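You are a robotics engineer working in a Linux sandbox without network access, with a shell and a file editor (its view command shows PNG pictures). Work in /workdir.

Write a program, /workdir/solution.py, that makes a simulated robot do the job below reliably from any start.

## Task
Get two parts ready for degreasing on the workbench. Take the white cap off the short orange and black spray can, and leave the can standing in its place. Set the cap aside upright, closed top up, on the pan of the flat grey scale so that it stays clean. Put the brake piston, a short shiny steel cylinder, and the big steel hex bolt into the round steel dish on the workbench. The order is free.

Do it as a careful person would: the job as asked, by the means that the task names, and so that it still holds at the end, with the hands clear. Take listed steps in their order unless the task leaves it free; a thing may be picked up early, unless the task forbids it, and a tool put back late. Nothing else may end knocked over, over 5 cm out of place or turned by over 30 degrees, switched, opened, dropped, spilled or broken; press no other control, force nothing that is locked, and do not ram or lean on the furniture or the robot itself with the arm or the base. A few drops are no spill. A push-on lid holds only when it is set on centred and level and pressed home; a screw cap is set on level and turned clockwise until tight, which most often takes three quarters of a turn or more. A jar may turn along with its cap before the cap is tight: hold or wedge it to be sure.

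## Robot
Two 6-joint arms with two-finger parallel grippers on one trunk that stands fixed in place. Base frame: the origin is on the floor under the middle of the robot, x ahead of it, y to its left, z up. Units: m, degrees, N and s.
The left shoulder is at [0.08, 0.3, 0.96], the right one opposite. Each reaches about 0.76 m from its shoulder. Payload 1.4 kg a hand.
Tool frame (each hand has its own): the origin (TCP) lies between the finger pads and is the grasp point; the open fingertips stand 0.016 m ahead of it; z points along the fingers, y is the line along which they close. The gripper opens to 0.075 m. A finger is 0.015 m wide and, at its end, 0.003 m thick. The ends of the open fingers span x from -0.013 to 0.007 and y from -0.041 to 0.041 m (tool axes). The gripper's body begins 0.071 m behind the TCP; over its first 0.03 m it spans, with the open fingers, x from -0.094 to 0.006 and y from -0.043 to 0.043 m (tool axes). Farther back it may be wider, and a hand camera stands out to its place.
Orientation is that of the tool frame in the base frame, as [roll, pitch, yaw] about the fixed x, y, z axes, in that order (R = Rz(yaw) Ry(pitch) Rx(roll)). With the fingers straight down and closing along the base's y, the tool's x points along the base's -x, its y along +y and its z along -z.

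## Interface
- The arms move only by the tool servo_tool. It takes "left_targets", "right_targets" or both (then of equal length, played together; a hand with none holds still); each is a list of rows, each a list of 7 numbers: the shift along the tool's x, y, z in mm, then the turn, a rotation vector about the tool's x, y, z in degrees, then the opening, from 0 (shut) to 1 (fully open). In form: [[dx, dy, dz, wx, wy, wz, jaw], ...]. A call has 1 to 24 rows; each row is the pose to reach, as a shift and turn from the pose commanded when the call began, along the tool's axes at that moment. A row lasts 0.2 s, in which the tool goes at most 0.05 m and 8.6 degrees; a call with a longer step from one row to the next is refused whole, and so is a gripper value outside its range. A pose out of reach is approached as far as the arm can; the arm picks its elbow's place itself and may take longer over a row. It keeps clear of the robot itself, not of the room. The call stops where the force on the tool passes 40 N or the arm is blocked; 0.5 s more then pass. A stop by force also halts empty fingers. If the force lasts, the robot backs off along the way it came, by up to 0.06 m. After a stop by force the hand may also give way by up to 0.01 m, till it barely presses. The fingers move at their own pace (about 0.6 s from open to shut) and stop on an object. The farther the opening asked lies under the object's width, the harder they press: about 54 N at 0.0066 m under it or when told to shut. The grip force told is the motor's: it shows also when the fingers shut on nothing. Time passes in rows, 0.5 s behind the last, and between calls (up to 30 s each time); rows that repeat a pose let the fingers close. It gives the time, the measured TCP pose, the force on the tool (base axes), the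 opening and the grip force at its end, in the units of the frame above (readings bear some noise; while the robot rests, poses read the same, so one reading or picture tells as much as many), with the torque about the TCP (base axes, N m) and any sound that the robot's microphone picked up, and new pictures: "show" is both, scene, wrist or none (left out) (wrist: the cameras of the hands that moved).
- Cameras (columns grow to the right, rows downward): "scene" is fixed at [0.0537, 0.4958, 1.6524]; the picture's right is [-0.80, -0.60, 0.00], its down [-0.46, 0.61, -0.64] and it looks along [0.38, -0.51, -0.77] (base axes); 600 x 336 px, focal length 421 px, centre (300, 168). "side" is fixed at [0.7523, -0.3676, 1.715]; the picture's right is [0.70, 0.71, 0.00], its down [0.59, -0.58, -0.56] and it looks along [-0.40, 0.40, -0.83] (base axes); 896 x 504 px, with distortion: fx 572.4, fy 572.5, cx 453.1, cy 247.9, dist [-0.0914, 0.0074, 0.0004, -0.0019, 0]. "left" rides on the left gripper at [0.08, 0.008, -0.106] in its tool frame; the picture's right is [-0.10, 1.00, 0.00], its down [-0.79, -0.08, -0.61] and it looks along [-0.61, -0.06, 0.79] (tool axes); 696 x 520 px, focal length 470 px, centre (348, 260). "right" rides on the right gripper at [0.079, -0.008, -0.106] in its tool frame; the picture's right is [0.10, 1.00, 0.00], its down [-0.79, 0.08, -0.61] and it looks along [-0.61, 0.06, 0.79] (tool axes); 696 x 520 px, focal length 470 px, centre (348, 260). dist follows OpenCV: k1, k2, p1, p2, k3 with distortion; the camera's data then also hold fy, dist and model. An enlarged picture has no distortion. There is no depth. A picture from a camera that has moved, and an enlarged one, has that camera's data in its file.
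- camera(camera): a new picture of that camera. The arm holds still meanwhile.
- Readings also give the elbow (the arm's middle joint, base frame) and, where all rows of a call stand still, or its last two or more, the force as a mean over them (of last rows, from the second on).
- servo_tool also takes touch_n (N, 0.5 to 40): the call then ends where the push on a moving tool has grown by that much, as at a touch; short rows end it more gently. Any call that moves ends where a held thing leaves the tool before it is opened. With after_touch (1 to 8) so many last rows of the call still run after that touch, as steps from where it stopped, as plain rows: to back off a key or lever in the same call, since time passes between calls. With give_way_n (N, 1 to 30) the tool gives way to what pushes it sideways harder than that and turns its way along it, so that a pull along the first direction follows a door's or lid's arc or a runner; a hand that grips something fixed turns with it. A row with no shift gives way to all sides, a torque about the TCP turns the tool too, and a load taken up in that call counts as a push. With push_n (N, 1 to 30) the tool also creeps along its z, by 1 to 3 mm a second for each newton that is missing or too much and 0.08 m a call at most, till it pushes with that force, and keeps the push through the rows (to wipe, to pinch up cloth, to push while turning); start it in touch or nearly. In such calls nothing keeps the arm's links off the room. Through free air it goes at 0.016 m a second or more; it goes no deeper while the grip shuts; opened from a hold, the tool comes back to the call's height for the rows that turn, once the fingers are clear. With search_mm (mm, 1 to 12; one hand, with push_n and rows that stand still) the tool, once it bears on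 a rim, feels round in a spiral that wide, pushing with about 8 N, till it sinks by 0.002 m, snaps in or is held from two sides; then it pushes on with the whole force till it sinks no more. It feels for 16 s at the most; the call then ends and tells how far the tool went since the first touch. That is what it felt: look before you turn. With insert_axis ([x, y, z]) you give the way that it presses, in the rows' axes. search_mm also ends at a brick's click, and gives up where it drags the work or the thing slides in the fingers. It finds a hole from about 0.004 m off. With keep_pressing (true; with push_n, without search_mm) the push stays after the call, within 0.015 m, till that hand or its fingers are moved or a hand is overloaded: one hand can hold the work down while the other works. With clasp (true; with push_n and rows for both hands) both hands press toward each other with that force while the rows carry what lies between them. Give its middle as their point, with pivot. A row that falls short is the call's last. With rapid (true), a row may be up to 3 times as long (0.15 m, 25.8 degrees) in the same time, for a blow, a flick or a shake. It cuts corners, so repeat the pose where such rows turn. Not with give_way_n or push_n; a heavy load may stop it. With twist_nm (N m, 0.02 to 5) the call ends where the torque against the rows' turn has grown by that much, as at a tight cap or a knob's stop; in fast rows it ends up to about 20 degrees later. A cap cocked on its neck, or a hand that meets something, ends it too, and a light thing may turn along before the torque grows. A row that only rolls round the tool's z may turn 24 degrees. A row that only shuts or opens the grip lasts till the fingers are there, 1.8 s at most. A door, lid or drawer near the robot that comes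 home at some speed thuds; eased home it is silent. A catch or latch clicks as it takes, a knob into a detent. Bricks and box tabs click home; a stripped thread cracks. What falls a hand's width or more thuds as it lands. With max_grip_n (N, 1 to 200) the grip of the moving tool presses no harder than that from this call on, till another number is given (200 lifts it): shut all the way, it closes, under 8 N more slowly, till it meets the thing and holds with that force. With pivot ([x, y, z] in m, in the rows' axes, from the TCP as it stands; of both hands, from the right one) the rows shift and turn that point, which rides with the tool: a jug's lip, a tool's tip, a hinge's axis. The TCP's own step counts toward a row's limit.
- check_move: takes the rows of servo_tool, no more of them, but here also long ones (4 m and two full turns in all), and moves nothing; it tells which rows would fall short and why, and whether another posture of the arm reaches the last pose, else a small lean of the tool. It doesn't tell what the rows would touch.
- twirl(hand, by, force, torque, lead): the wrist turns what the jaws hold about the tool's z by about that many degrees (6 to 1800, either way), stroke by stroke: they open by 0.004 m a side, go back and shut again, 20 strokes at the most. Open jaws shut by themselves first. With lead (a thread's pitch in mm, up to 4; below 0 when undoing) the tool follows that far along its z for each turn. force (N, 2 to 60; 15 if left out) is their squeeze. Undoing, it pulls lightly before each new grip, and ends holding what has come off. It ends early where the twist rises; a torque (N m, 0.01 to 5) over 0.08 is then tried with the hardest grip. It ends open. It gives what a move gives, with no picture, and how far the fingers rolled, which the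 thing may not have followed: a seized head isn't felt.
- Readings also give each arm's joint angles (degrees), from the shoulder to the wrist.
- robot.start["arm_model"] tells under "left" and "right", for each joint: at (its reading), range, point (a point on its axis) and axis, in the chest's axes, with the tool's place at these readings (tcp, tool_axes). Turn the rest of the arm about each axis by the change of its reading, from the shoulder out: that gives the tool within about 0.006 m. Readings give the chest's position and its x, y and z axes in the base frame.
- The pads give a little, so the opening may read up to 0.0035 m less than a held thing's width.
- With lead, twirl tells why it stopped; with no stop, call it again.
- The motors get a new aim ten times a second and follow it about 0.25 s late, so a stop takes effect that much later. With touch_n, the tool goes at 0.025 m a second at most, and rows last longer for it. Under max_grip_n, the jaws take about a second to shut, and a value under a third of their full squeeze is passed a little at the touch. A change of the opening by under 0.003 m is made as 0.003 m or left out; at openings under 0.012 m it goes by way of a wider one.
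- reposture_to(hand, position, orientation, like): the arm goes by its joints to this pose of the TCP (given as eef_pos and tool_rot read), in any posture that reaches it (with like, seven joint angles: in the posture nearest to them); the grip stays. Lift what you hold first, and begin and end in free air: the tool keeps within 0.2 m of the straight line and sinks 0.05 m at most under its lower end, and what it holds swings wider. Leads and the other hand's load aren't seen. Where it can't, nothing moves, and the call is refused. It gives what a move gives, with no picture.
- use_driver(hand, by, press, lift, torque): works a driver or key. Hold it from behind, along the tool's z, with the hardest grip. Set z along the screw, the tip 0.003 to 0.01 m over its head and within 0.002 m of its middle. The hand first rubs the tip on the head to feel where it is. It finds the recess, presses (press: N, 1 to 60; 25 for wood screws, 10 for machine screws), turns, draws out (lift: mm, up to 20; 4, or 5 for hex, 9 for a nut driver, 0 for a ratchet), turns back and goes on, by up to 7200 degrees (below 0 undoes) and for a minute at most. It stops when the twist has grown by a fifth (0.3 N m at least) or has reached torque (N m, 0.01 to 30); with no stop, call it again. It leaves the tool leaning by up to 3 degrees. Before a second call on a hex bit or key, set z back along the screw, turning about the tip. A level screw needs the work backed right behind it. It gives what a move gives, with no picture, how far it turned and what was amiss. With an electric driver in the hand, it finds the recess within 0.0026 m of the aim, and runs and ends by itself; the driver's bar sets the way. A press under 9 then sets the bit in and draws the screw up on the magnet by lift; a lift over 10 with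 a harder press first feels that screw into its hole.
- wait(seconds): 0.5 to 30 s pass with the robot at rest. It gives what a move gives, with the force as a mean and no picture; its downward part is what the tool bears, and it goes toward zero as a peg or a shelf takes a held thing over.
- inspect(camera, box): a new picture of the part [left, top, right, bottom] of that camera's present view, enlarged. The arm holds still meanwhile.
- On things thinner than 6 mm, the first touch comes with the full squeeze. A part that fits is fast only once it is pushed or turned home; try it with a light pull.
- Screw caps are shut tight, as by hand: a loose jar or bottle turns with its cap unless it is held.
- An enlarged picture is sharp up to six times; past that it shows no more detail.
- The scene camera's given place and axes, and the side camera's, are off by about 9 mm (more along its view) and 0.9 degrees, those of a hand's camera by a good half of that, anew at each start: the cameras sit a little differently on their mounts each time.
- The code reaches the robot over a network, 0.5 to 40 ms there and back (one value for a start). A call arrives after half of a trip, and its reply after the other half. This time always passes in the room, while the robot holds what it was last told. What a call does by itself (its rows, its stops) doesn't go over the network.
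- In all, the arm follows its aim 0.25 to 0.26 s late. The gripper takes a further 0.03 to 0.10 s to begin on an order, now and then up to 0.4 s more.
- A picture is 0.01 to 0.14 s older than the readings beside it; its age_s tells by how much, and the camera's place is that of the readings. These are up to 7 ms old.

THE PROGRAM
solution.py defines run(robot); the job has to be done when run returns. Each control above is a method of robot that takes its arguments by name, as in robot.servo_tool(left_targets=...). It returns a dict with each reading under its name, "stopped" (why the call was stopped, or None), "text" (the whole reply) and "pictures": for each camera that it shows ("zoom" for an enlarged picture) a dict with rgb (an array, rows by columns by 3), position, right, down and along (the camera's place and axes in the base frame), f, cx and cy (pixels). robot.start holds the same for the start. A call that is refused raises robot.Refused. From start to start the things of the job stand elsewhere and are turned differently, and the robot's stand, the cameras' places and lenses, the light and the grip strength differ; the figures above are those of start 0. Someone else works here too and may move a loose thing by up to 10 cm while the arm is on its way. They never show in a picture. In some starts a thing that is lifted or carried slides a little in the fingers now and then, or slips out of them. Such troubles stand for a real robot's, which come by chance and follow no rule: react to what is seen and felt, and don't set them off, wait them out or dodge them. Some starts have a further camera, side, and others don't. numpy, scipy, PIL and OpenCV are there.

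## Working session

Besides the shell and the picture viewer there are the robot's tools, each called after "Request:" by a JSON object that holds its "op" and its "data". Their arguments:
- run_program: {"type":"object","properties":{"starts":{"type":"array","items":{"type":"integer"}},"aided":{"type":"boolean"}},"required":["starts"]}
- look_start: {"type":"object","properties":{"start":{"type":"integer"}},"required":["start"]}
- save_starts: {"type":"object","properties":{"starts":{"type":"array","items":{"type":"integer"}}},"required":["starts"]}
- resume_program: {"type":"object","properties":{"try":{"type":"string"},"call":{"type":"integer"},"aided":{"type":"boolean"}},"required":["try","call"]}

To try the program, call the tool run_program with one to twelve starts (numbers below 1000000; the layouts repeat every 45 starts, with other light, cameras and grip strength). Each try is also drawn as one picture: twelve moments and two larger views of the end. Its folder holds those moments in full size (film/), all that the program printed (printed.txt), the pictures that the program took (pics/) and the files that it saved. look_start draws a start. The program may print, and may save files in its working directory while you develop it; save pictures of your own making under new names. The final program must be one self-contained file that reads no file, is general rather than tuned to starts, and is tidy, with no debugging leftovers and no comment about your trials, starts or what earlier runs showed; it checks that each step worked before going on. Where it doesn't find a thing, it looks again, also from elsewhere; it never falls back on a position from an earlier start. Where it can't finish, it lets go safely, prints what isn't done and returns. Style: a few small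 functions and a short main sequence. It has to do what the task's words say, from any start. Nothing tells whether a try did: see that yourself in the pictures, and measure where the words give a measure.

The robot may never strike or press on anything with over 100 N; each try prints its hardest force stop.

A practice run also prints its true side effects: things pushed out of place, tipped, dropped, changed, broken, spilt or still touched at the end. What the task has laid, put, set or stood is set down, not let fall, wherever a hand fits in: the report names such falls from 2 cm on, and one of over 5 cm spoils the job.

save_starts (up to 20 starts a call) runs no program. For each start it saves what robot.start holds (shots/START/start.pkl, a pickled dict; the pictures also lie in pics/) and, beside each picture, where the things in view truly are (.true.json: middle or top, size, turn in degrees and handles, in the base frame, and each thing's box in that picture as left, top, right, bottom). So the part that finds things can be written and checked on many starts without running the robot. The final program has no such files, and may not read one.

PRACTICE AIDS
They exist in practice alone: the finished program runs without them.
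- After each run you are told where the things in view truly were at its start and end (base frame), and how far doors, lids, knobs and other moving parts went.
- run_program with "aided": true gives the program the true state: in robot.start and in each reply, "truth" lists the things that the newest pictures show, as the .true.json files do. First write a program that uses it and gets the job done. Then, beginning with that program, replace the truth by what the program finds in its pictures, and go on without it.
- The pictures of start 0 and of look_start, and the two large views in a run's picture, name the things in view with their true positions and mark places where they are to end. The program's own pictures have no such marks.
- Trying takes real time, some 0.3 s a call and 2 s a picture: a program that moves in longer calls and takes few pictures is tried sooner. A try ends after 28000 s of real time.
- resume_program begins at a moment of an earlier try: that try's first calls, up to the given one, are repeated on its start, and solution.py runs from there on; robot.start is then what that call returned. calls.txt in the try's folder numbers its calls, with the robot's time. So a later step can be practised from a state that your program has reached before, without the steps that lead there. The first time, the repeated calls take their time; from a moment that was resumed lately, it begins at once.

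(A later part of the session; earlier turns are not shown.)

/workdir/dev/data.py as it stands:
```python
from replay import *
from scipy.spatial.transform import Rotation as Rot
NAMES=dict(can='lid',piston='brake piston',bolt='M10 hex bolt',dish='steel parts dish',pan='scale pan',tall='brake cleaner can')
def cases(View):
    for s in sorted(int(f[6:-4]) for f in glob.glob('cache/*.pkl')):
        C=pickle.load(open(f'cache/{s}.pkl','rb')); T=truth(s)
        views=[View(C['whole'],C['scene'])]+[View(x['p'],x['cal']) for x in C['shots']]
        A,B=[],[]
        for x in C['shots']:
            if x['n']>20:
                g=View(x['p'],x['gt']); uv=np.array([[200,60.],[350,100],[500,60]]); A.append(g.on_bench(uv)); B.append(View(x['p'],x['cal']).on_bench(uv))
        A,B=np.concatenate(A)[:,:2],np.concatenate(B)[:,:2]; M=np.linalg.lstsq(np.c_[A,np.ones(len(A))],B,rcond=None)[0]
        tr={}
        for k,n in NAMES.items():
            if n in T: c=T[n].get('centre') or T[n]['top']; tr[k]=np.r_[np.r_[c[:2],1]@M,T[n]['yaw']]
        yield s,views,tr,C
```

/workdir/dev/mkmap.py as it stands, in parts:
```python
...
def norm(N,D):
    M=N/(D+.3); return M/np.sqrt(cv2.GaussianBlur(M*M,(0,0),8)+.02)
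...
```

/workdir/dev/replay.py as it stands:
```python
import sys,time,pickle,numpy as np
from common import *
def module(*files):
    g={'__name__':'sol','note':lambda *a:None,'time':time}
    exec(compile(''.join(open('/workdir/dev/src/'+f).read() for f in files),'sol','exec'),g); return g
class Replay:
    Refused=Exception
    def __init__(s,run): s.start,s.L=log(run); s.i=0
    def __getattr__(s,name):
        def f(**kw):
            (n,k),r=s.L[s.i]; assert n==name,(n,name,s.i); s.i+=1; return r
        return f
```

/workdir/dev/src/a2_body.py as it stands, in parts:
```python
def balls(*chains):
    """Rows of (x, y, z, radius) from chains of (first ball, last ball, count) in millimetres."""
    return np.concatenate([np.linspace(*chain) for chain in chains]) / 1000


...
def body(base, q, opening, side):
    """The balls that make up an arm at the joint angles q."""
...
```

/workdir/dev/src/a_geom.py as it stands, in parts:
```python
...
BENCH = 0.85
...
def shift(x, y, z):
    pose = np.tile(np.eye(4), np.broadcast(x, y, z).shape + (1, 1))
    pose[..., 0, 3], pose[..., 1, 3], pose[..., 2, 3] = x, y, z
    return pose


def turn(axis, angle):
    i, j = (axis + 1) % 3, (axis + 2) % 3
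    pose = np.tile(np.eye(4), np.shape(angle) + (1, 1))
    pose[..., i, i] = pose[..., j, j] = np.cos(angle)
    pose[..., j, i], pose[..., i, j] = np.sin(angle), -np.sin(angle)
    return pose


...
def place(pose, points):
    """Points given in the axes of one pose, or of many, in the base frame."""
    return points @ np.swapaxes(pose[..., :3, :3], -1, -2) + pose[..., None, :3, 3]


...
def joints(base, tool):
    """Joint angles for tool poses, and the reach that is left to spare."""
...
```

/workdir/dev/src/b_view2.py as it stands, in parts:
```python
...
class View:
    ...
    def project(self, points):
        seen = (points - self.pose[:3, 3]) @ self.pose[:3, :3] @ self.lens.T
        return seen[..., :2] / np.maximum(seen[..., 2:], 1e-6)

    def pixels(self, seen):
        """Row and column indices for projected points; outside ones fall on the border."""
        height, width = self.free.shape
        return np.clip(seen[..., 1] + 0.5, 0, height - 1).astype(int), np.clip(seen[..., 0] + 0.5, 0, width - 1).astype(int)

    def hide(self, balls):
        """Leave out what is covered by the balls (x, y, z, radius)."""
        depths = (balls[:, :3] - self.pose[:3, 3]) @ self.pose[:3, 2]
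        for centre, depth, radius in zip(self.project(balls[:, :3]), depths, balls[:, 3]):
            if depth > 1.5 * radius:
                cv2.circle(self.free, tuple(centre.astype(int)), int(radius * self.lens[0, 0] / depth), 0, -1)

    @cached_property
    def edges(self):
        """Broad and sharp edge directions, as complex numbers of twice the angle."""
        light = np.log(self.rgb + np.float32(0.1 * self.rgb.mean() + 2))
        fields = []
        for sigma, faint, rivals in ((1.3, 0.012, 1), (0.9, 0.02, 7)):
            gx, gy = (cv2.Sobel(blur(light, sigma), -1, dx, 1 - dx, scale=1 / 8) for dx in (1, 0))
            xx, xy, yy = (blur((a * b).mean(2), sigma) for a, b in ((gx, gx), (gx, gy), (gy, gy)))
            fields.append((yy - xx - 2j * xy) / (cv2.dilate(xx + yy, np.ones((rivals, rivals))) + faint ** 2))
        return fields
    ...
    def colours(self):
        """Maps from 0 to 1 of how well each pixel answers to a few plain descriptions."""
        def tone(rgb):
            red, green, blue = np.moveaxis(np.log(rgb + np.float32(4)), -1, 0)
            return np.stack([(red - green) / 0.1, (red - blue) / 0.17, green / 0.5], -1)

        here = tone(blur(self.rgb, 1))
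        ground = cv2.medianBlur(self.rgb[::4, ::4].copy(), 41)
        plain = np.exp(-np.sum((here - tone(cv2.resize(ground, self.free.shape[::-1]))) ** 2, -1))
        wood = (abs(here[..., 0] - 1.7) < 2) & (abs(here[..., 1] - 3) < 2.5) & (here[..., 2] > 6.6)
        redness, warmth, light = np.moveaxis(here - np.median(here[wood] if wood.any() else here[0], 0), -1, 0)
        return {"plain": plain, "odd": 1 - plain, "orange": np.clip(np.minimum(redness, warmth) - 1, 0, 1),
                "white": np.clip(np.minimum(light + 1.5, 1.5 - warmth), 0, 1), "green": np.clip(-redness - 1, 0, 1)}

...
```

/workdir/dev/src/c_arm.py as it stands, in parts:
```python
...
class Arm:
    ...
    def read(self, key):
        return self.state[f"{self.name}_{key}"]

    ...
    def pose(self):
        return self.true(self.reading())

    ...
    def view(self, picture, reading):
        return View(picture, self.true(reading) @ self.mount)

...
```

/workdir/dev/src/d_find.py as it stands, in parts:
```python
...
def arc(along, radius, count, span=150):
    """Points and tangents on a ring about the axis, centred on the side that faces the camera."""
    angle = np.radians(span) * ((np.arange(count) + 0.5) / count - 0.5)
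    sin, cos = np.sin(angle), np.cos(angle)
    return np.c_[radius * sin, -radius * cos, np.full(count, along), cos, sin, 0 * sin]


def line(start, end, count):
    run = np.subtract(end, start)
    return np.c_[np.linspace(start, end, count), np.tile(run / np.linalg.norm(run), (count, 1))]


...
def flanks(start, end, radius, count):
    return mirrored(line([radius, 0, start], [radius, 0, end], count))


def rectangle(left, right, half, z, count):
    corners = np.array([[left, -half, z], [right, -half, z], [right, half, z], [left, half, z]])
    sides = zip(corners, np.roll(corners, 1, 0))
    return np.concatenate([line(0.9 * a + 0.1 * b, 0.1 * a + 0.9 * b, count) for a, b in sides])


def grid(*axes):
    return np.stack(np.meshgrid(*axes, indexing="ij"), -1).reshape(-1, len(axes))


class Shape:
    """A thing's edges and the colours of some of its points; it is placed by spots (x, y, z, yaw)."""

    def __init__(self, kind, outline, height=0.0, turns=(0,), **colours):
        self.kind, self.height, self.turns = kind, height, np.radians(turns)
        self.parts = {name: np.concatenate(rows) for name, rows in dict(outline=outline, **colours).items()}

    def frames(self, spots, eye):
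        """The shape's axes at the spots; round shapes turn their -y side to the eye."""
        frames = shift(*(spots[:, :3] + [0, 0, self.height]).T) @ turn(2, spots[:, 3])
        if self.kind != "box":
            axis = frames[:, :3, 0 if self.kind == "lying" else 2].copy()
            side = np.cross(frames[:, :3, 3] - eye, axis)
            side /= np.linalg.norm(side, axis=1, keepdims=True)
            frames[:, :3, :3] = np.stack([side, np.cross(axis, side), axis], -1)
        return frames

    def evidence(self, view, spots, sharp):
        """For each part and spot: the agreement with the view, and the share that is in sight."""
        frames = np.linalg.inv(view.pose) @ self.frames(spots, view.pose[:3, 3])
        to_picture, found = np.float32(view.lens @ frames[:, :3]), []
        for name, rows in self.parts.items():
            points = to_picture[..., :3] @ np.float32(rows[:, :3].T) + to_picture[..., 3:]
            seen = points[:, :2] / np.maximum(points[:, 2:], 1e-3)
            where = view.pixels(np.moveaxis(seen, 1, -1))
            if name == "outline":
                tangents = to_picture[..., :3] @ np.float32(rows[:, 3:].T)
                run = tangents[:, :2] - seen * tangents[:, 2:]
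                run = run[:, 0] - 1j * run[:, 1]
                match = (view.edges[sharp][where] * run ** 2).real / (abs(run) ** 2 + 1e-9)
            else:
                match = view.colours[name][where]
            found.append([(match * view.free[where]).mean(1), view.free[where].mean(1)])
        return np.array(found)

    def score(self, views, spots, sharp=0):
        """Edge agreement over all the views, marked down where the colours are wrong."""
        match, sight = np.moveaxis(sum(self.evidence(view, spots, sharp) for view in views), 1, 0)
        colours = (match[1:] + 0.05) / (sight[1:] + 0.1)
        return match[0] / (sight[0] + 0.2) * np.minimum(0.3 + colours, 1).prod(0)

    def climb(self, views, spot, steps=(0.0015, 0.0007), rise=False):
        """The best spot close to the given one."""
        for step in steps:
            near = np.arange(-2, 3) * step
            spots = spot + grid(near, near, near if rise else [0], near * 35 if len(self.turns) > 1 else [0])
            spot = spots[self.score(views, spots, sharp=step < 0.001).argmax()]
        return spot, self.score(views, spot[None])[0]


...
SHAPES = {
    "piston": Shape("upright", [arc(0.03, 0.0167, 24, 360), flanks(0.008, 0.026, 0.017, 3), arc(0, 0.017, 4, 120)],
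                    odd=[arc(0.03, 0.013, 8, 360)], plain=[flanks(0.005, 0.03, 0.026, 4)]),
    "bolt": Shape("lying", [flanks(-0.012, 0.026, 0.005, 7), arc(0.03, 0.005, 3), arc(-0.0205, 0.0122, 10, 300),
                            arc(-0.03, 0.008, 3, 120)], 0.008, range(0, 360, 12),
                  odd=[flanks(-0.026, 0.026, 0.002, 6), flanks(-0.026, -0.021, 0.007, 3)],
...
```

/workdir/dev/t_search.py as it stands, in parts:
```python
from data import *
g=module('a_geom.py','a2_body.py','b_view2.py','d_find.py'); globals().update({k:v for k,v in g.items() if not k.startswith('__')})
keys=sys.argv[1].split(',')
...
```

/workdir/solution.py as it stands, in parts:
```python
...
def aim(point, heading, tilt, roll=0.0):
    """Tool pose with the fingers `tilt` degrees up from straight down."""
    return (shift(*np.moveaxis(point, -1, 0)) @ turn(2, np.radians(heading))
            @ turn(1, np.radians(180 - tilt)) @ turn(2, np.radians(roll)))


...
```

View /workdir/dev/a.png

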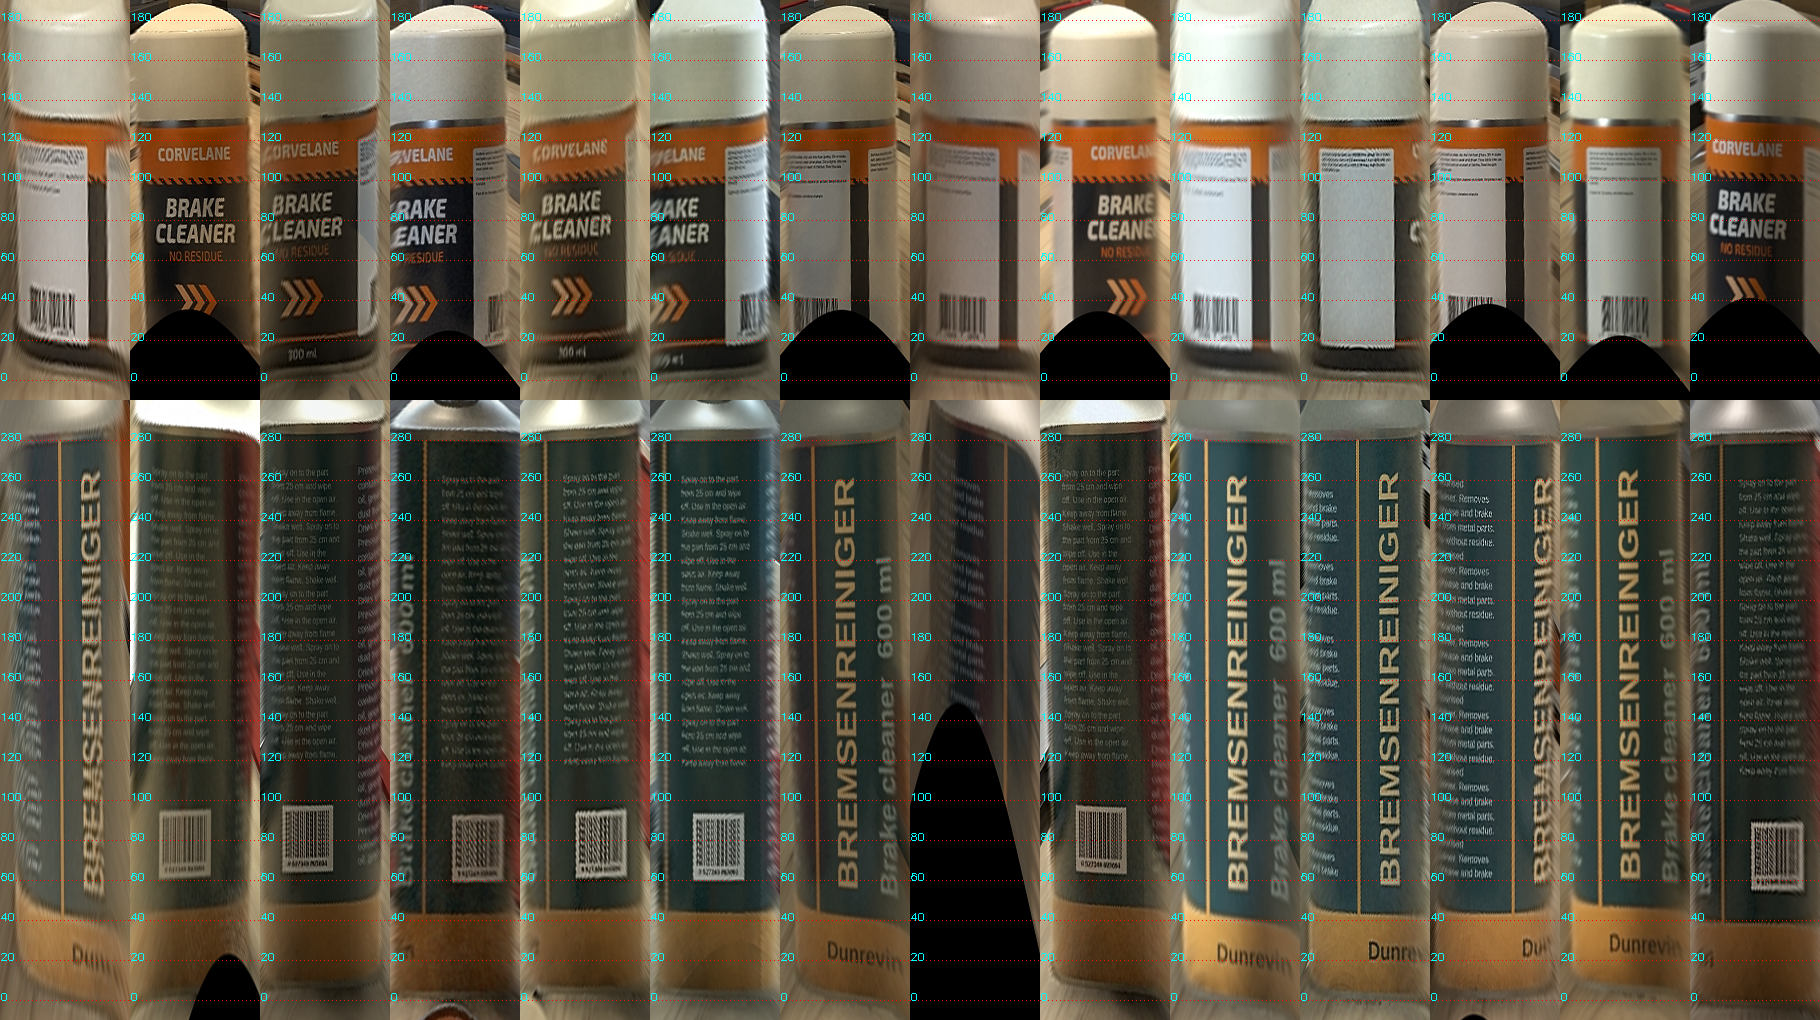

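```bash
cd /workdir/dev; cat > t_false.py <<'E'
from data import *
g=module('a_geom.py','a2_body.py','b_view2.py','d_find.py'); globals().update({k:v for k,v in g.items() if not k.startswith('__')})
k=sys.argv[1]; sh=SHAPES[k]; cols=[]
for s,views,tr,C in cases(View):
    S=grid(np.arange(.3,.85,.003),np.arange(-.4,.4,.003),[BENCH],sh.turns)
    e=np.concatenate([sh.score(views[:1],c) for c in np.array_split(S,len(S)//20000)]); col=[]; v=views[0]
    for n in range(4):
        sp,sc=sh.climb(views[:1],S[e.argmax()]); e[np.hypot(*(S[:,:2]-sp[:2]).T)<.03]=-1
        P=sp[:3]+[0,0,.01]; uv=v.project(P); d=(P-v.pose[:3,3])@v.pose[:3,2]; r=.055*v.lens[0,0]/d
        M=np.array([[r/65,0,uv[0]-r],[0,r/65,uv[1]-r]]); im=cv2.warpAffine(v.rgb,M,(130,130),flags=cv2.WARP_INVERSE_MAP|cv2.INTER_CUBIC)
        for q in (v.project(place(sh.frames(sp[None],v.pose[:3,3])[0],sh.parts['outline'][:,:3]))-uv+r)*65/r: cv2.circle(im,tuple(q.astype(int)),0,(255,0,0))
        o=sp[:2]-tr['pan'][:2]+[.52,.3]
        cv2.putText(im,f'{s} {sc:.2f} {o[0]:.2f},{o[1]:.2f}',(2,12),0,.35,(255,255,0)); col.append(im)
    cols.append(np.vstack(col))
cv2.imwrite(sys.argv[2],np.hstack(cols)[...,::-1])
E
python t_false.py bolt c1.png & python t_false.py piston c2.png; wait;  python -c "
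import cv2,numpy as np
cv2.imwrite('a.png',np.vstack([cv2.imread('c1.png'),cv2.imread('c2.png')]))"
```

```text
(no output)
```

View /workdir/dev/a.png

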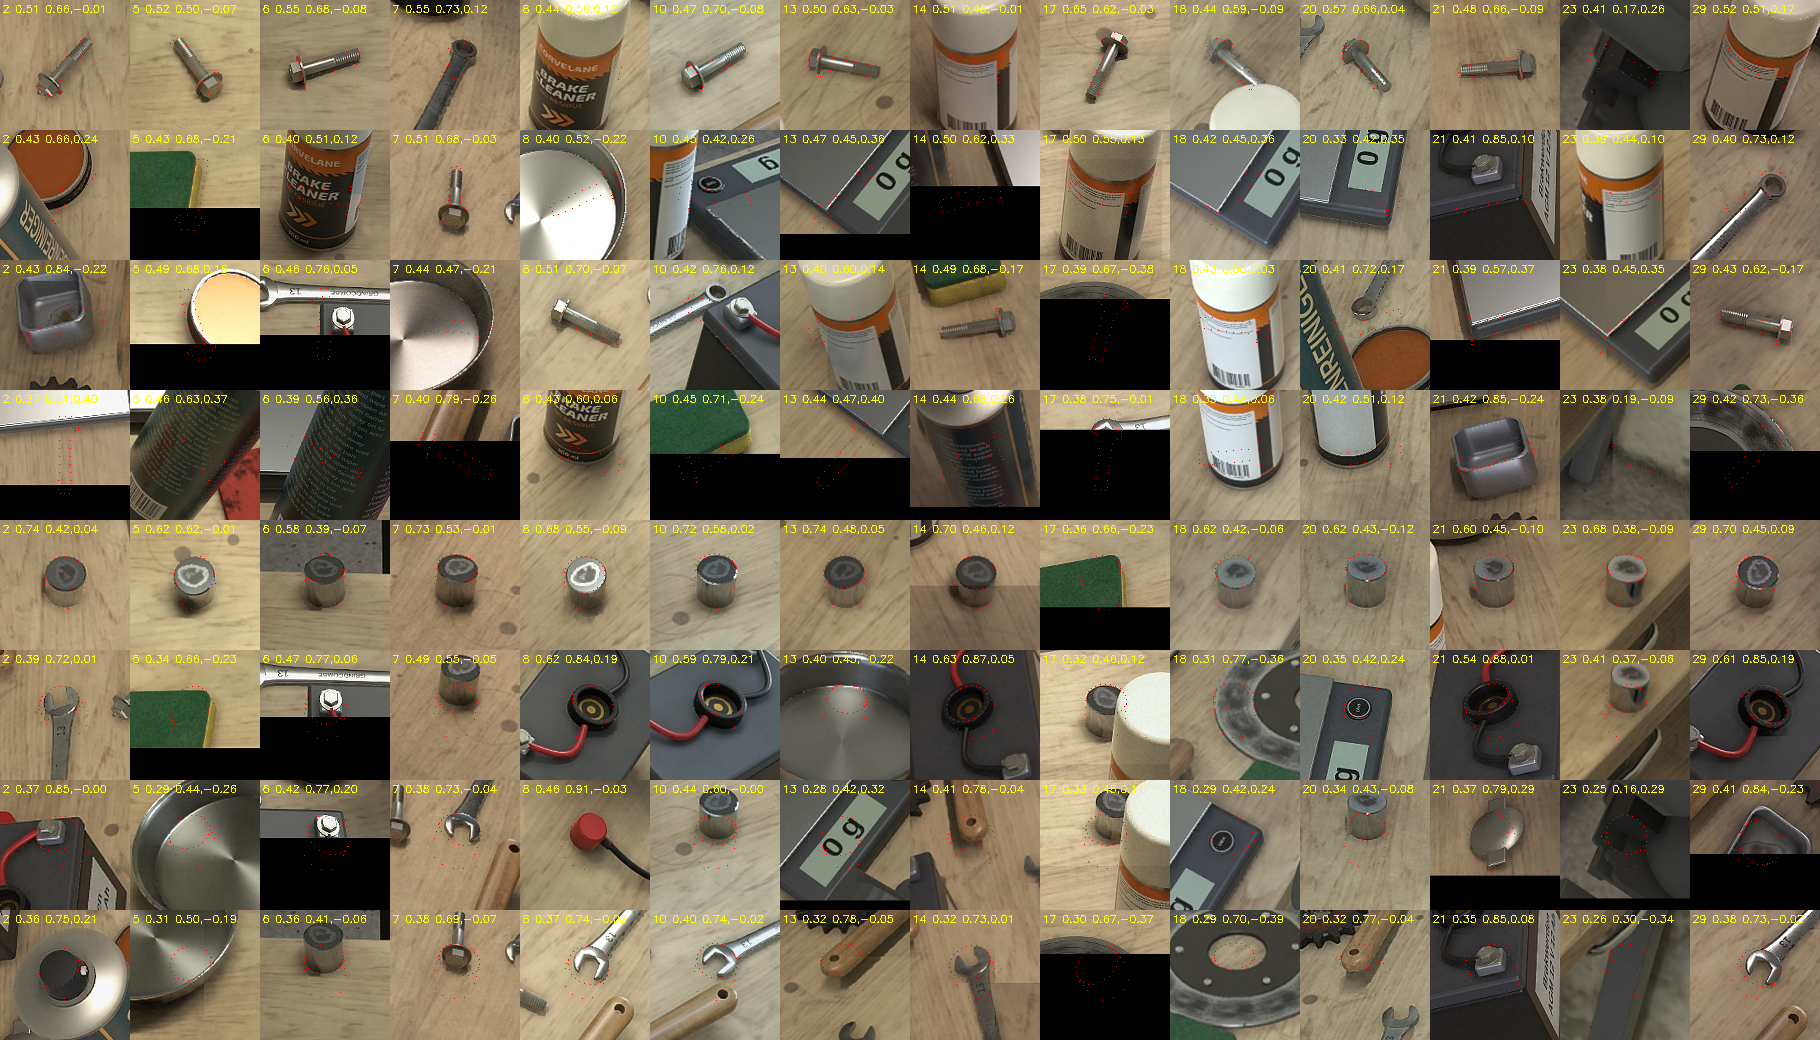

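```bash
cd /workdir/dev; python - <<'E'
s=open('src/b_view2.py').read()
a=s.index('    def hide(self, balls):'); b=s.index('    @cached_property\n    def edges')
s=s[:a]+'''    def hide(self, balls):
        """Leave out what is covered by the balls (x, y, z, radius)."""
        depths = (balls[:, :3] - self.pose[:3, 3]) @ self.pose[:3, 2]
        for centre, depth, radius in zip(self.project(balls[:, :3]), depths, balls[:, 3]):
            if depth > 1.5 * radius:
                cv2.circle(self.free, tuple(centre.astype(int)), int(radius * self.lens[0, 0] / depth), 0, -1)

    def hide_drums(self, drums):
        """Leave out what is covered by the drums (x, y, bottom, top, bore, radius)."""
        for x, y, bottom, top, _, radius in drums:
            angle, z = grid(np.arange(24) * np.pi / 12, [bottom, top]).T
            rims = np.c_[x + radius * np.cos(angle), y + radius * np.sin(angle), z]
            if np.min((rims - self.pose[:3, 3]) @ self.pose[:3, 2]) > 0.01:
                cv2.fillConvexPoly(self.free, cv2.convexHull(np.int32(self.project(rims))), 0)

'''+s[b:]
open('src/b_view2.py','w').write(s)
s=open('src/d_find.py').read()
a=s.index('class Shape:')
s=s[:a]+'''class Shape:
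    """A thing's edges, colours and bulk in its own axes; it is placed by spots (x, y, z, yaw)."""

    def __init__(self, kind, outline, colours=(), bulk=(), height=0.0, turns=(0,)):
        self.kind, self.bulk, self.height, self.turns = kind, np.array(bulk), height, np.radians(turns)
        self.parts = [(name, np.concatenate(rows)) for name, *rows in [("outline", *outline), *colours]]

    def drums(self, spot):
        """Upright drums (x, y, bottom, top, bore, radius) that enclose the thing."""
        centres = place(shift(*spot[:3]) @ turn(2, spot[3]), self.bulk[:, :3] * [1, 1, 0])
        return np.c_[centres, spot[2] + self.bulk[:, 2], self.bulk[:, 3:]]

    def frames(self, spots, eye):
        """The shape's axes at the spots; round shapes turn their -y side to the eye."""
        frames = shift(*(spots[:, :3] + [0, 0, self.height]).T) @ turn(2, spots[:, 3])
        if self.kind != "box":
            axis = frames[:, :3, 0 if self.kind == "lying" else 2].copy()
            side = np.cross(frames[:, :3, 3] - eye, axis)
            side /= np.linalg.norm(side, axis=1, keepdims=True)
            frames[:, :3, :3] = np.stack([side, np.cross(axis, side), axis], -1)
        return frames

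    def evidence(self, view, spots, sharp):
        """For each part and spot: the agreement with the view, and the share that is in sight."""
        frames = np.linalg.inv(view.pose) @ self.frames(spots, view.pose[:3, 3])
        to_picture, found = np.float32(view.lens @ frames[:, :3]), []
        for name, rows in self.parts:
            points = to_picture[..., :3] @ np.float32(rows[:, :3].T) + to_picture[..., 3:]
            seen = points[:, :2] / np.maximum(points[:, 2:], 1e-3)
            where = view.pixels(np.moveaxis(seen, 1, -1))
            if name == "outline":
                tangents = to_picture[..., :3] @ np.float32(rows[:, 3:].T)
                run = tangents[:, :2] - seen * tangents[:, 2:]
                run = run[:, 0] - 1j * run[:, 1]
                match = (view.edges[sharp][where] * run ** 2).real / (abs(run) ** 2 + 1e-9)
            else:
                match = view.colours[name][where]
            found.append([(match * view.free[where]).mean(1), view.free[where].mean(1)])
        detail = view.lens[0, 0] / np.linalg.norm(frames[:, :3, 3], axis=1)
        return np.array(found) * np.minimum(detail / 1400, 1) ** 3

    def score(self, views, spots, sharp=0):
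        """Edge agreement over all the views, marked down where the colours are wrong."""
        match, sight = np.moveaxis(sum(self.evidence(view, spots, sharp) for view in views), 1, 0)
        colours = (match[1:] + 0.04) / (sight[1:] + 0.1)
        return match[0] / (sight[0] + 0.2) * np.minimum(0.2 + 1.2 * colours, 1).prod(0)

    def climb(self, views, spot, steps=(0.0015, 0.0007), rise=False):
        """The best spot close to the given one."""
        for step in steps:
            near = np.arange(-2, 3) * step
            spots = spot + grid(near, near, near if rise else [0], near * 35 if len(self.turns) > 1 else [0])
            spot = spots[self.score(views, spots, sharp=step < 0.001).argmax()]
        return spot, self.score(views, spot[None])[0]


SHAPES = {
    "can": Shape("upright", [arc(0.174, 0.032, 16, 360), flanks(0.01, 0.165, 0.033, 10), arc(0.13, 0.033, 8), arc(0.002, 0.033, 6)],
                 [("orange", arc(0.122, 0.033, 8, 120))], [(0, 0, 0.176, -1, 0.034)]),
    "tall": Shape("upright", [flanks(0.01, 0.27, 0.0325, 14), *(arc(z, 0.0325, 8) for z in (0.002, 0.044, 0.282))],
                  [("green", *(arc(z, 0.0325, 5, 120) for z in (0.06, 0.11, 0.19, 0.27)))], [(0, 0, 0.32, -1, 0.04)]),
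    "pan": Shape("box", [rectangle(-0.072, 0.072, 0.075, 0.033, 6), rectangle(-0.125, 0.075, 0.08, 0.029, 6)],
                 [("dark", line([-0.119, -0.07, 0.029], [-0.119, 0.07, 0.029], 8))],
                 [(x, y, 0.033, -1, 0.045) for x in (-0.09, -0.025, 0.04) for y in (-0.045, 0, 0.045)]),
    "dish": Shape("upright", [arc(0.042, 0.074, 40, 360)], [], [(0, 0, 0.042, 0.065, 0.076), (0, 0, 0.015, 0.059, 0.07)]),
    "piston": Shape("upright", [arc(0.03, 0.0167, 24, 360), flanks(0.008, 0.026, 0.017, 3), arc(0, 0.017, 4, 120)],
                    [("odd", arc(0.03, 0.013, 8, 360)), ("plain", flanks(0.005, 0.03, 0.026, 4))], [(0, 0, 0.03, -1, 0.017)]),
    "bolt": Shape("lying", [flanks(-0.012, 0.026, 0.005, 7), arc(0.03, 0.005, 3), arc(-0.0205, 0.0122, 10, 300), arc(-0.03, 0.008, 3, 120)],
                  [("odd", flanks(-0.015, 0.026, 0.0025, 6)), ("odd", flanks(-0.027, -0.021, 0.007, 3)),
                   ("plain", flanks(-0.003, 0.032, 0.014, 4), flanks(-0.042, -0.048, 0.003, 2)), ("plain", flanks(0.039, 0.047, 0.002, 3))],
                  [(-0.023, 0, 0.018, -1, 0.012)] + [(x, 0, 0.013, -1, 0.007) for x in (-0.006, 0.004, 0.014, 0.024)],
                  0.008, range(0, 360, 12)),
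}
'''
open('src/d_find.py','w').write(s)
s=open('src/b_view2.py').read()
s=s.replace('"white": np.clip(np.minimum(light + 1.5, 1.5 - warmth), 0, 1)','"dark": np.clip(-2 * light, 0, 1)')
open('src/b_view2.py','w').write(s)
E
cat > t_search.py <<'E'
from data import *
g=module('a_geom.py','a2_body.py','b_view2.py','d_find.py'); globals().update({k:v for k,v in g.items() if not k.startswith('__')})
for i,(s,views,tr,C) in enumerate(cases(View)):
    if i%2!=int(sys.argv[1]): continue
    for v,x in zip(views[1:],C['shots']):
        sd=1 if x['h']=='left' else -1; base=np.array([.06,.3*sd,.96]); v.hide(body(base,joints(base,x['cal']@np.linalg.inv(x['mount']))[0],.075,sd))
    row=f'{s:2d}'
    for k,sh in SHAPES.items():
        t=time.time(); S=grid(np.arange(.3,.85,.003),np.arange(-.4,.5,.003) if k!='bolt' else np.arange(-.35,.3,.003),[BENCH],sh.turns)
        e=np.concatenate([sh.score(views[:1],c) for c in np.array_split(S,len(S)//20000)]); res=[]
        for n in range(8):
            sp,sc=sh.climb(views[:1],S[e.argmax()]); e[np.hypot(*(S[:,:2]-sp[:2]).T)<.02]=-1; res.append((np.hypot(*(sp[:2]-tr[k][:2])),sc,sh.climb(views[:11],sp)[1],sp))
        T=[r for r in res if r[0]<.012]; Fs=[r for r in res if r[0]>.04]
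        tsp=np.r_[tr[k][:2],BENCH,np.radians(tr[k][2])*(k=='bolt')]
        hv=dict(bolt=13,piston=7,dish=11,can=14,pan=15,tall=4)[k]; hsp,h=sh.climb(views[hv:hv+1],tsp)
        row+=f' | {k} '+(f'{T[0][1]*100:.0f}/{T[0][2]*100:.0f}' if T else '--/%.0f'%(100*sh.climb(views[:11],tsp)[1]))+f' h{h*100:.0f}'+(f' vs {max(r[1] for r in Fs)*100:.0f}/{max(r[2] for r in Fs)*100:.0f}' if Fs else '')
        if k=='bolt':
            for vv,sp in((views[:1],sh.climb(views[:1],tsp)[0]),(views[hv:hv+1],hsp)): ev=sh.evidence(vv[0],sp[None],0)[...,0]; row+=' '+str((ev[:,0]/(ev[:,1]+1e-6)*100).astype(int))
        for v in views: v.hide_drums(sh.drums(tsp))
    print(row,flush=True)
E
python t_search.py 0 > o1.txt & python t_search.py 1 > o2.txt; wait; sort -n o1.txt o2.txt
```

```text
 2 | can 59/62 h61 vs 21/15 | tall 33/35 h12 vs 17/16 | pan 68/74 h35 vs 35/32 | dish 52/76 h69 vs 39/30 | piston 60/75 h58 vs 35/24 | bolt 40/36 h52 vs 23/11 [62 87 80 96 94] [72 87 91 92 94]
 5 | can 67/71 h52 vs 31/21 | tall 23/33 h30 vs 18/16 | pan 70/74 h37 vs 30/26 | dish 64/75 h74 vs 38/23 | piston 62/69 h54 vs 36/38 | bolt 51/56 h30 vs 33/36 [59 83 72 96 94] [55 88 91 73  0]
 6 | can 69/63 h54 vs 23/11 | tall 46/50 h33 vs 20/7 | pan 68/70 h34 vs 33/30 | dish 67/78 h69 vs 36/25 | piston 53/76 h61 vs 47/27 | bolt 58/43 h48 vs 33/16 [68 95 94 96 98] [59 78 83 77 97]
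 7 | can 53/63 h67 vs 22/10 | tall 47/47 h19 vs 22/17 | pan 51/73 h38 vs 30/30 | dish 71/80 h75 vs 25/21 | piston 63/71 h51 vs 35/36 | bolt 47/43 h37 vs 34/25 [62 87 87 92 97] [53 94 85 93 95]
 8 | can 58/62 h65 vs 20/9 | tall 46/49 h37 vs 28/18 | pan 55/65 h34 vs 32/25 | dish 63/76 h69 vs 27/23 | piston 58/69 h56 vs 49/26 | bolt 45/38 h44 vs 30/19 [59 86 85 96 97] [56 87 71 96 95]
10 | can 60/67 h64 vs 19/11 | tall 58/57 h2 vs 40/19 | pan 60/67 h32 vs 34/38 | dish 67/73 h69 vs 42/25 | piston 66/66 h37 vs 54/35 | bolt 51/46 h40 vs 36/19 [62 80 73 96 96] [57 87 90 97 91]
13 | can 65/63 h64 vs 20/15 | tall 57/59 h40 vs 27/27 | pan 69/69 h42 vs 48/35 | dish 64/81 h71 vs 36/32 | piston 72/75 h0 vs 30/25 | bolt 43/53 h51 vs 27/23 [63 82 79 92 95] [63 87 84 94 95]
14 | can 66/65 h61 vs 22/12 | tall 44/50 h42 vs 23/13 | pan 64/78 h39 vs 34/53 | dish 61/82 h67 vs 39/27 | piston 68/78 h63 vs 60/46 | bolt 45/26 h23 vs 32/20 [59 80 89 87 72] [49 88 82 84 27]
17 | can 71/65 h53 vs 24/20 | tall 43/42 h1 vs 26/17 | pan 60/51 h44 vs 35/34 | dish 67/77 h76 vs 48/37 | piston 66/78 h25 vs 41/38 | bolt 64/51 h42 vs 29/21 [75 81 90 96 96] [61 85 93 94 97]
18 | can 60/65 h63 vs 22/20 | tall 59/58 h24 vs 22/16 | pan 59/67 h27 vs 39/52 | dish 49/73 h70 vs 40/32 | piston 53/66 h37 vs 27/25 | bolt 34/49 h54 vs 24/36 [75 92 84 87  0] [66 85 81 92 95]
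20 | can 66/67 h68 vs 27/17 | tall 61/61 h23 vs 30/21 | pan 69/66 h34 vs 38/48 | dish 53/65 h68 vs 43/36 | piston 52/64 h55 vs 33/28 | bolt 50/38 h34 vs 28/24 [69 81 71 96 92] [54 78 73 67 68]
21 | can 63/59 h64 vs 23/16 | tall 71/65 h37 vs 34/21 | pan 66/66 h32 vs 36/35 | dish 55/78 h69 vs 47/38 | piston 50/65 h56 vs 47/36 | bolt 40/42 h40 vs 31/22 [52 82 95 93 97] [49 80 77 93 93]
23 | can 63/67 h63 vs 16/16 | tall 55/57 h10 vs 14/13 | pan 53/63 h41 vs 37/24 | dish 48/59 h58 vs 32/22 | piston 56/62 h39 vs 25/19 | bolt 22/41 h43 vs 41/14 [63 76 82 67  0] [57 95 90 87 93]
29 | can 56/65 h58 vs 22/11 | tall 51/58 h31 vs 28/25 | pan 48/66 h36 vs 29/14 | dish 59/74 h70 vs 45/29 | piston 53/68 h43 vs 46/31 | bolt 38/44 h60 vs 31/26 [52 74 87 91 98] [76 86 93 91 88]
```

```bash
cd /workdir/dev; cat > t_false.py <<'E'
from data import *
g=module('a_geom.py','a2_body.py','b_view2.py','d_find.py'); globals().update({k:v for k,v in g.items() if not k.startswith('__')})
k=sys.argv[1]; sh=SHAPES[k]; cols=[]
for s,views,tr,C in cases(View):
    for v,x in zip(views[1:],C['shots']):
        sd=1 if x['h']=='left' else -1; base=np.array([.06,.3*sd,.96]); v.hide(body(base,joints(base,x['cal']@np.linalg.inv(x['mount']))[0],.075,sd))
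    for o in SHAPES:
        if o==k: break
        for v in views: v.hide_drums(SHAPES[o].drums(np.r_[tr[o][:2],BENCH,0]))
    S=grid(np.arange(.3,.85,.003),np.arange(-.4,.4,.003),[BENCH],sh.turns)
    e=np.concatenate([sh.score(views[:1],c) for c in np.array_split(S,len(S)//20000)]); col=[]; res=[]
    for n in range(8):
        sp,sc=sh.climb(views[:1],S[e.argmax()]); e[np.hypot(*(S[:,:2]-sp[:2]).T)<.02]=-1
        if np.hypot(*(sp[:2]-tr[k][:2]))>.04: res.append(sh.climb(views[:11],sp))
    sp,sc=max(res,key=lambda r:r[1])
    best=np.argsort([-sh.evidence(v,sp[None],0)[0,1,0] for v in views[1:11]])[:2]+1
    for v in [views[0]]+[views[i] for i in best]:
        P=sp[:3]+[0,0,.01]; uv=v.project(P); d=(P-v.pose[:3,3])@v.pose[:3,2]; r=.055*v.lens[0,0]/d
        M=np.array([[r/65,0,uv[0]-r],[0,r/65,uv[1]-r]]); im=cv2.warpAffine(v.rgb//(2-v.free[...,None]),M,(130,130),flags=cv2.WARP_INVERSE_MAP|cv2.INTER_CUBIC)
        for q in (v.project(place(sh.frames(sp[None],v.pose[:3,3])[0],sh.parts[0][1][:,:3]))-uv+r)*65/r: cv2.circle(im,tuple(q.astype(int)),1,(255,0,0),-1)
        o=sp[:2]-tr['pan'][:2]+[.52,.3]
        cv2.putText(im,f'{s} {sc:.2f} {o[0]:.2f},{o[1]:.2f}',(2,12),0,.35,(255,255,0)); col.append(im)
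    cols.append(np.vstack(col))
cv2.imwrite(sys.argv[2],np.hstack(cols)[...,::-1])
E
python t_false.py bolt c1.png & python t_false.py piston c2.png; wait;  python -c "
import cv2,numpy as np
cv2.imwrite('a.png',np.vstack([cv2.imread('c1.png'),cv2.imread('c2.png')]))"
```

```text
(no output)
```

View /workdir/dev/a.png

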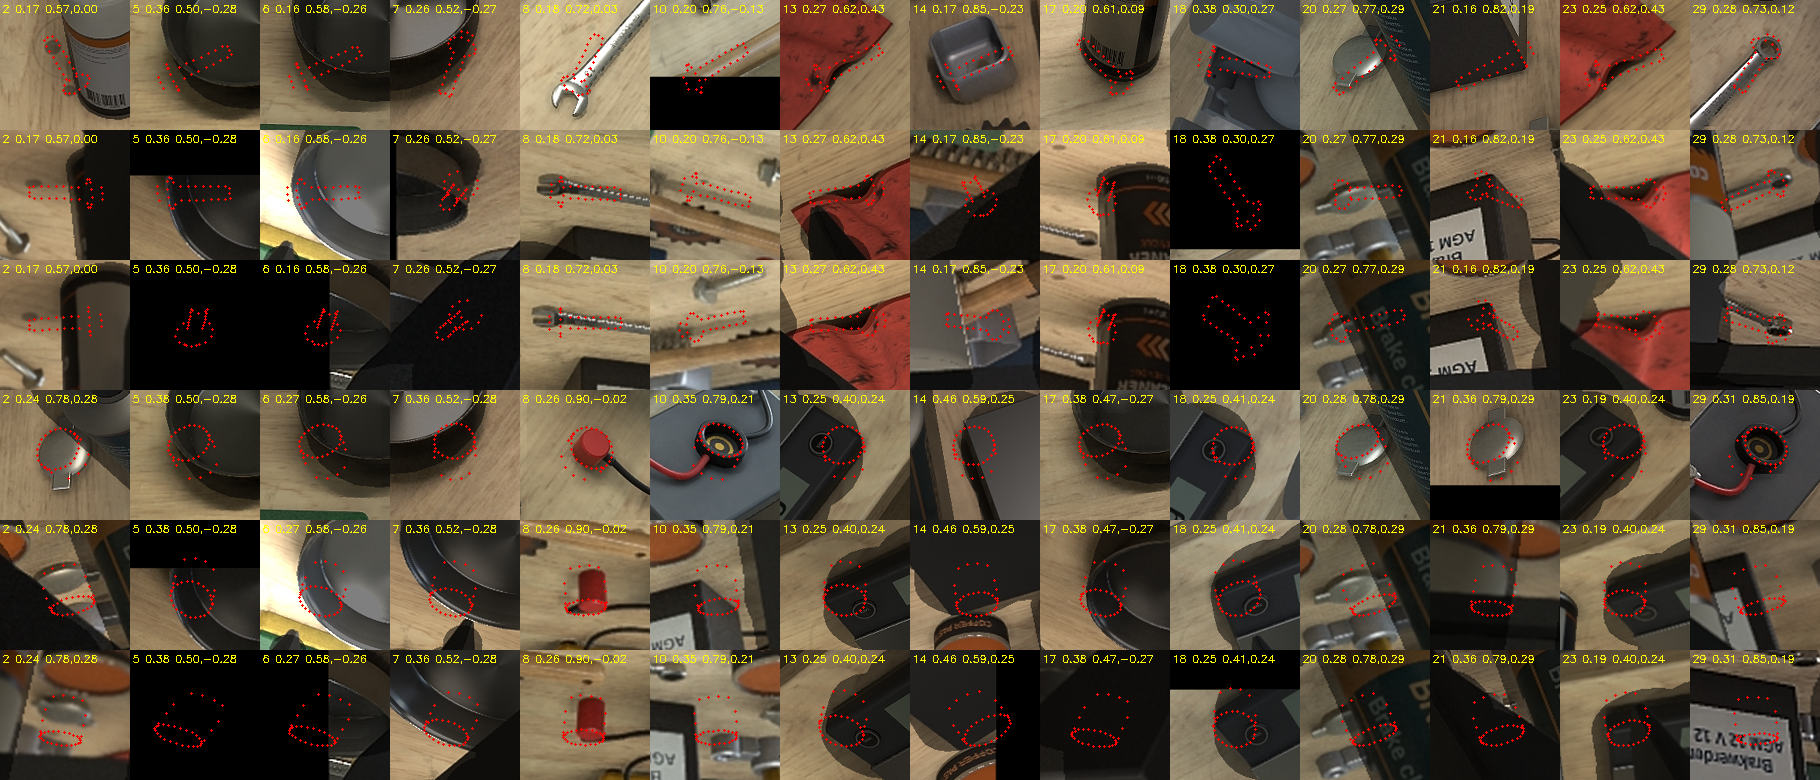

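```bash
cd /workdir/dev; python - <<'E'
s=open('src/d_find.py').read()
s=s.replace("return np.array(found) * np.minimum(detail / 1400, 1) ** 3","return np.array(found) * np.minimum(detail / 1400, 1) ** 3 * np.clip(2.5 * found[0][1] - 0.75, 0, 1)")
open('src/d_find.py','w').write(s)
s=open('t_search.py').read()
s=s.replace("    row=f'{s:2d}'\n","""    row=f'{s:2d}'
    for sd in(1,-1):
        base=np.array([.06,.3*sd,.96]); a=np.radians(10*sd); views[0].hide(body(base,joints(base,aim(np.array([.06+.16*np.cos(a),.3*sd+.16*np.sin(a),1.04]),10*sd,25))[0],.075,sd))
""").replace("        if k=='bolt':\n","        if 0:\n")
open('t_search.py','w').write(s)
E
python t_search.py 0 > o1.txt & python t_search.py 1 > o2.txt; wait; sort -n o1.txt o2.txt
```

```text
 2 | can 59/66 h61 vs 19/15 | tall 33/37 h3 vs 15/12 | pan 68/74 h35 vs 35/36 | dish 52/76 h69 vs 39/32 | piston 60/75 h58 vs 33/28 | bolt 40/39 h52 vs 23/15
 5 | can 67/71 h52 vs 31/24 | tall 23/31 h21 vs 17/15 | pan 70/76 h35 vs 29/29 | dish 64/74 h74 vs 27/22 | piston 62/70 h54 vs 34/24 | bolt 51/57 h30 vs 28/15
 6 | can 69/64 h54 vs 23/16 | tall 46/49 h20 vs 20/10 | pan 68/69 h32 vs 28/25 | dish 67/78 h69 vs 33/25 | piston 53/75 h61 vs 45/20 | bolt 58/45 h48 vs 33/16
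 7 | can 53/60 h67 vs 22/13 | tall 47/46 h3 vs 22/20 | pan 51/73 h38 vs 30/31 | dish 71/80 h75 vs 24/22 | piston 63/71 h51 vs 35/22 | bolt 47/42 h37 vs 34/19
 8 | can 58/61 h65 vs 20/17 | tall 46/48 h24 vs 28/14 | pan 55/65 h33 vs 32/29 | dish 63/76 h69 vs 26/22 | piston 58/69 h56 vs 49/25 | bolt 45/40 h44 vs 30/19
10 | can 60/67 h64 vs 19/14 | tall 58/58 h0 vs 40/32 | pan 60/66 h29 vs 34/36 | dish 67/74 h69 vs 42/26 | piston 66/66 h37 vs 54/35 | bolt 51/46 h40 vs 36/22
13 | can 65/64 h64 vs 18/17 | tall 57/62 h40 vs 27/29 | pan 70/75 h40 vs 42/36 | dish 64/81 h71 vs 30/33 | piston 72/75 h0 vs 28/25 | bolt 43/54 h51 vs 27/25
14 | can 66/65 h61 vs 17/13 | tall 41/49 h42 vs 18/14 | pan 64/77 h38 vs 34/47 | dish 61/81 h67 vs 39/24 | piston 68/78 h63 vs 60/28 | bolt 45/27 h23 vs 32/17
17 | can 71/66 h53 vs 24/21 | tall 43/44 h0 vs 26/22 | pan 60/65 h44 vs 31/29 | dish 67/78 h76 vs 47/26 | piston 63/78 h25 vs 36/33 | bolt 64/51 h42 vs 29/21
18 | can 60/64 h63 vs 22/20 | tall 59/58 h8 vs 22/22 | pan 59/64 h25 vs 41/33 | dish 49/73 h70 vs 40/33 | piston 53/66 h25 vs 21/23 | bolt 34/50 h54 vs 23/23
20 | can 66/66 h68 vs 27/16 | tall 61/62 h21 vs 30/24 | pan 69/65 h34 vs 36/39 | dish 53/65 h68 vs 43/40 | piston 52/64 h55 vs 33/31 | bolt 50/39 h34 vs 25/20
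21 | can 63/63 h64 vs 23/22 | tall 71/69 h22 vs 34/26 | pan 66/65 h39 vs 36/34 | dish 55/77 h69 vs 47/39 | piston 50/65 h56 vs 47/37 | bolt 40/42 h40 vs 31/23
23 | can 63/67 h63 vs 16/16 | tall 55/57 h1 vs 14/14 | pan 53/62 h41 vs 37/27 | dish 48/59 h58 vs 28/27 | piston 56/62 h39 vs 21/21 | bolt 22/40 h43 vs 23/19
29 | can 56/67 h58 vs 19/16 | tall 51/57 h25 vs 28/25 | pan 48/56 h33 vs 29/25 | dish 59/74 h70 vs 23/28 | piston 53/70 h43 vs 46/34 | bolt 38/44 h60 vs 31/27
```

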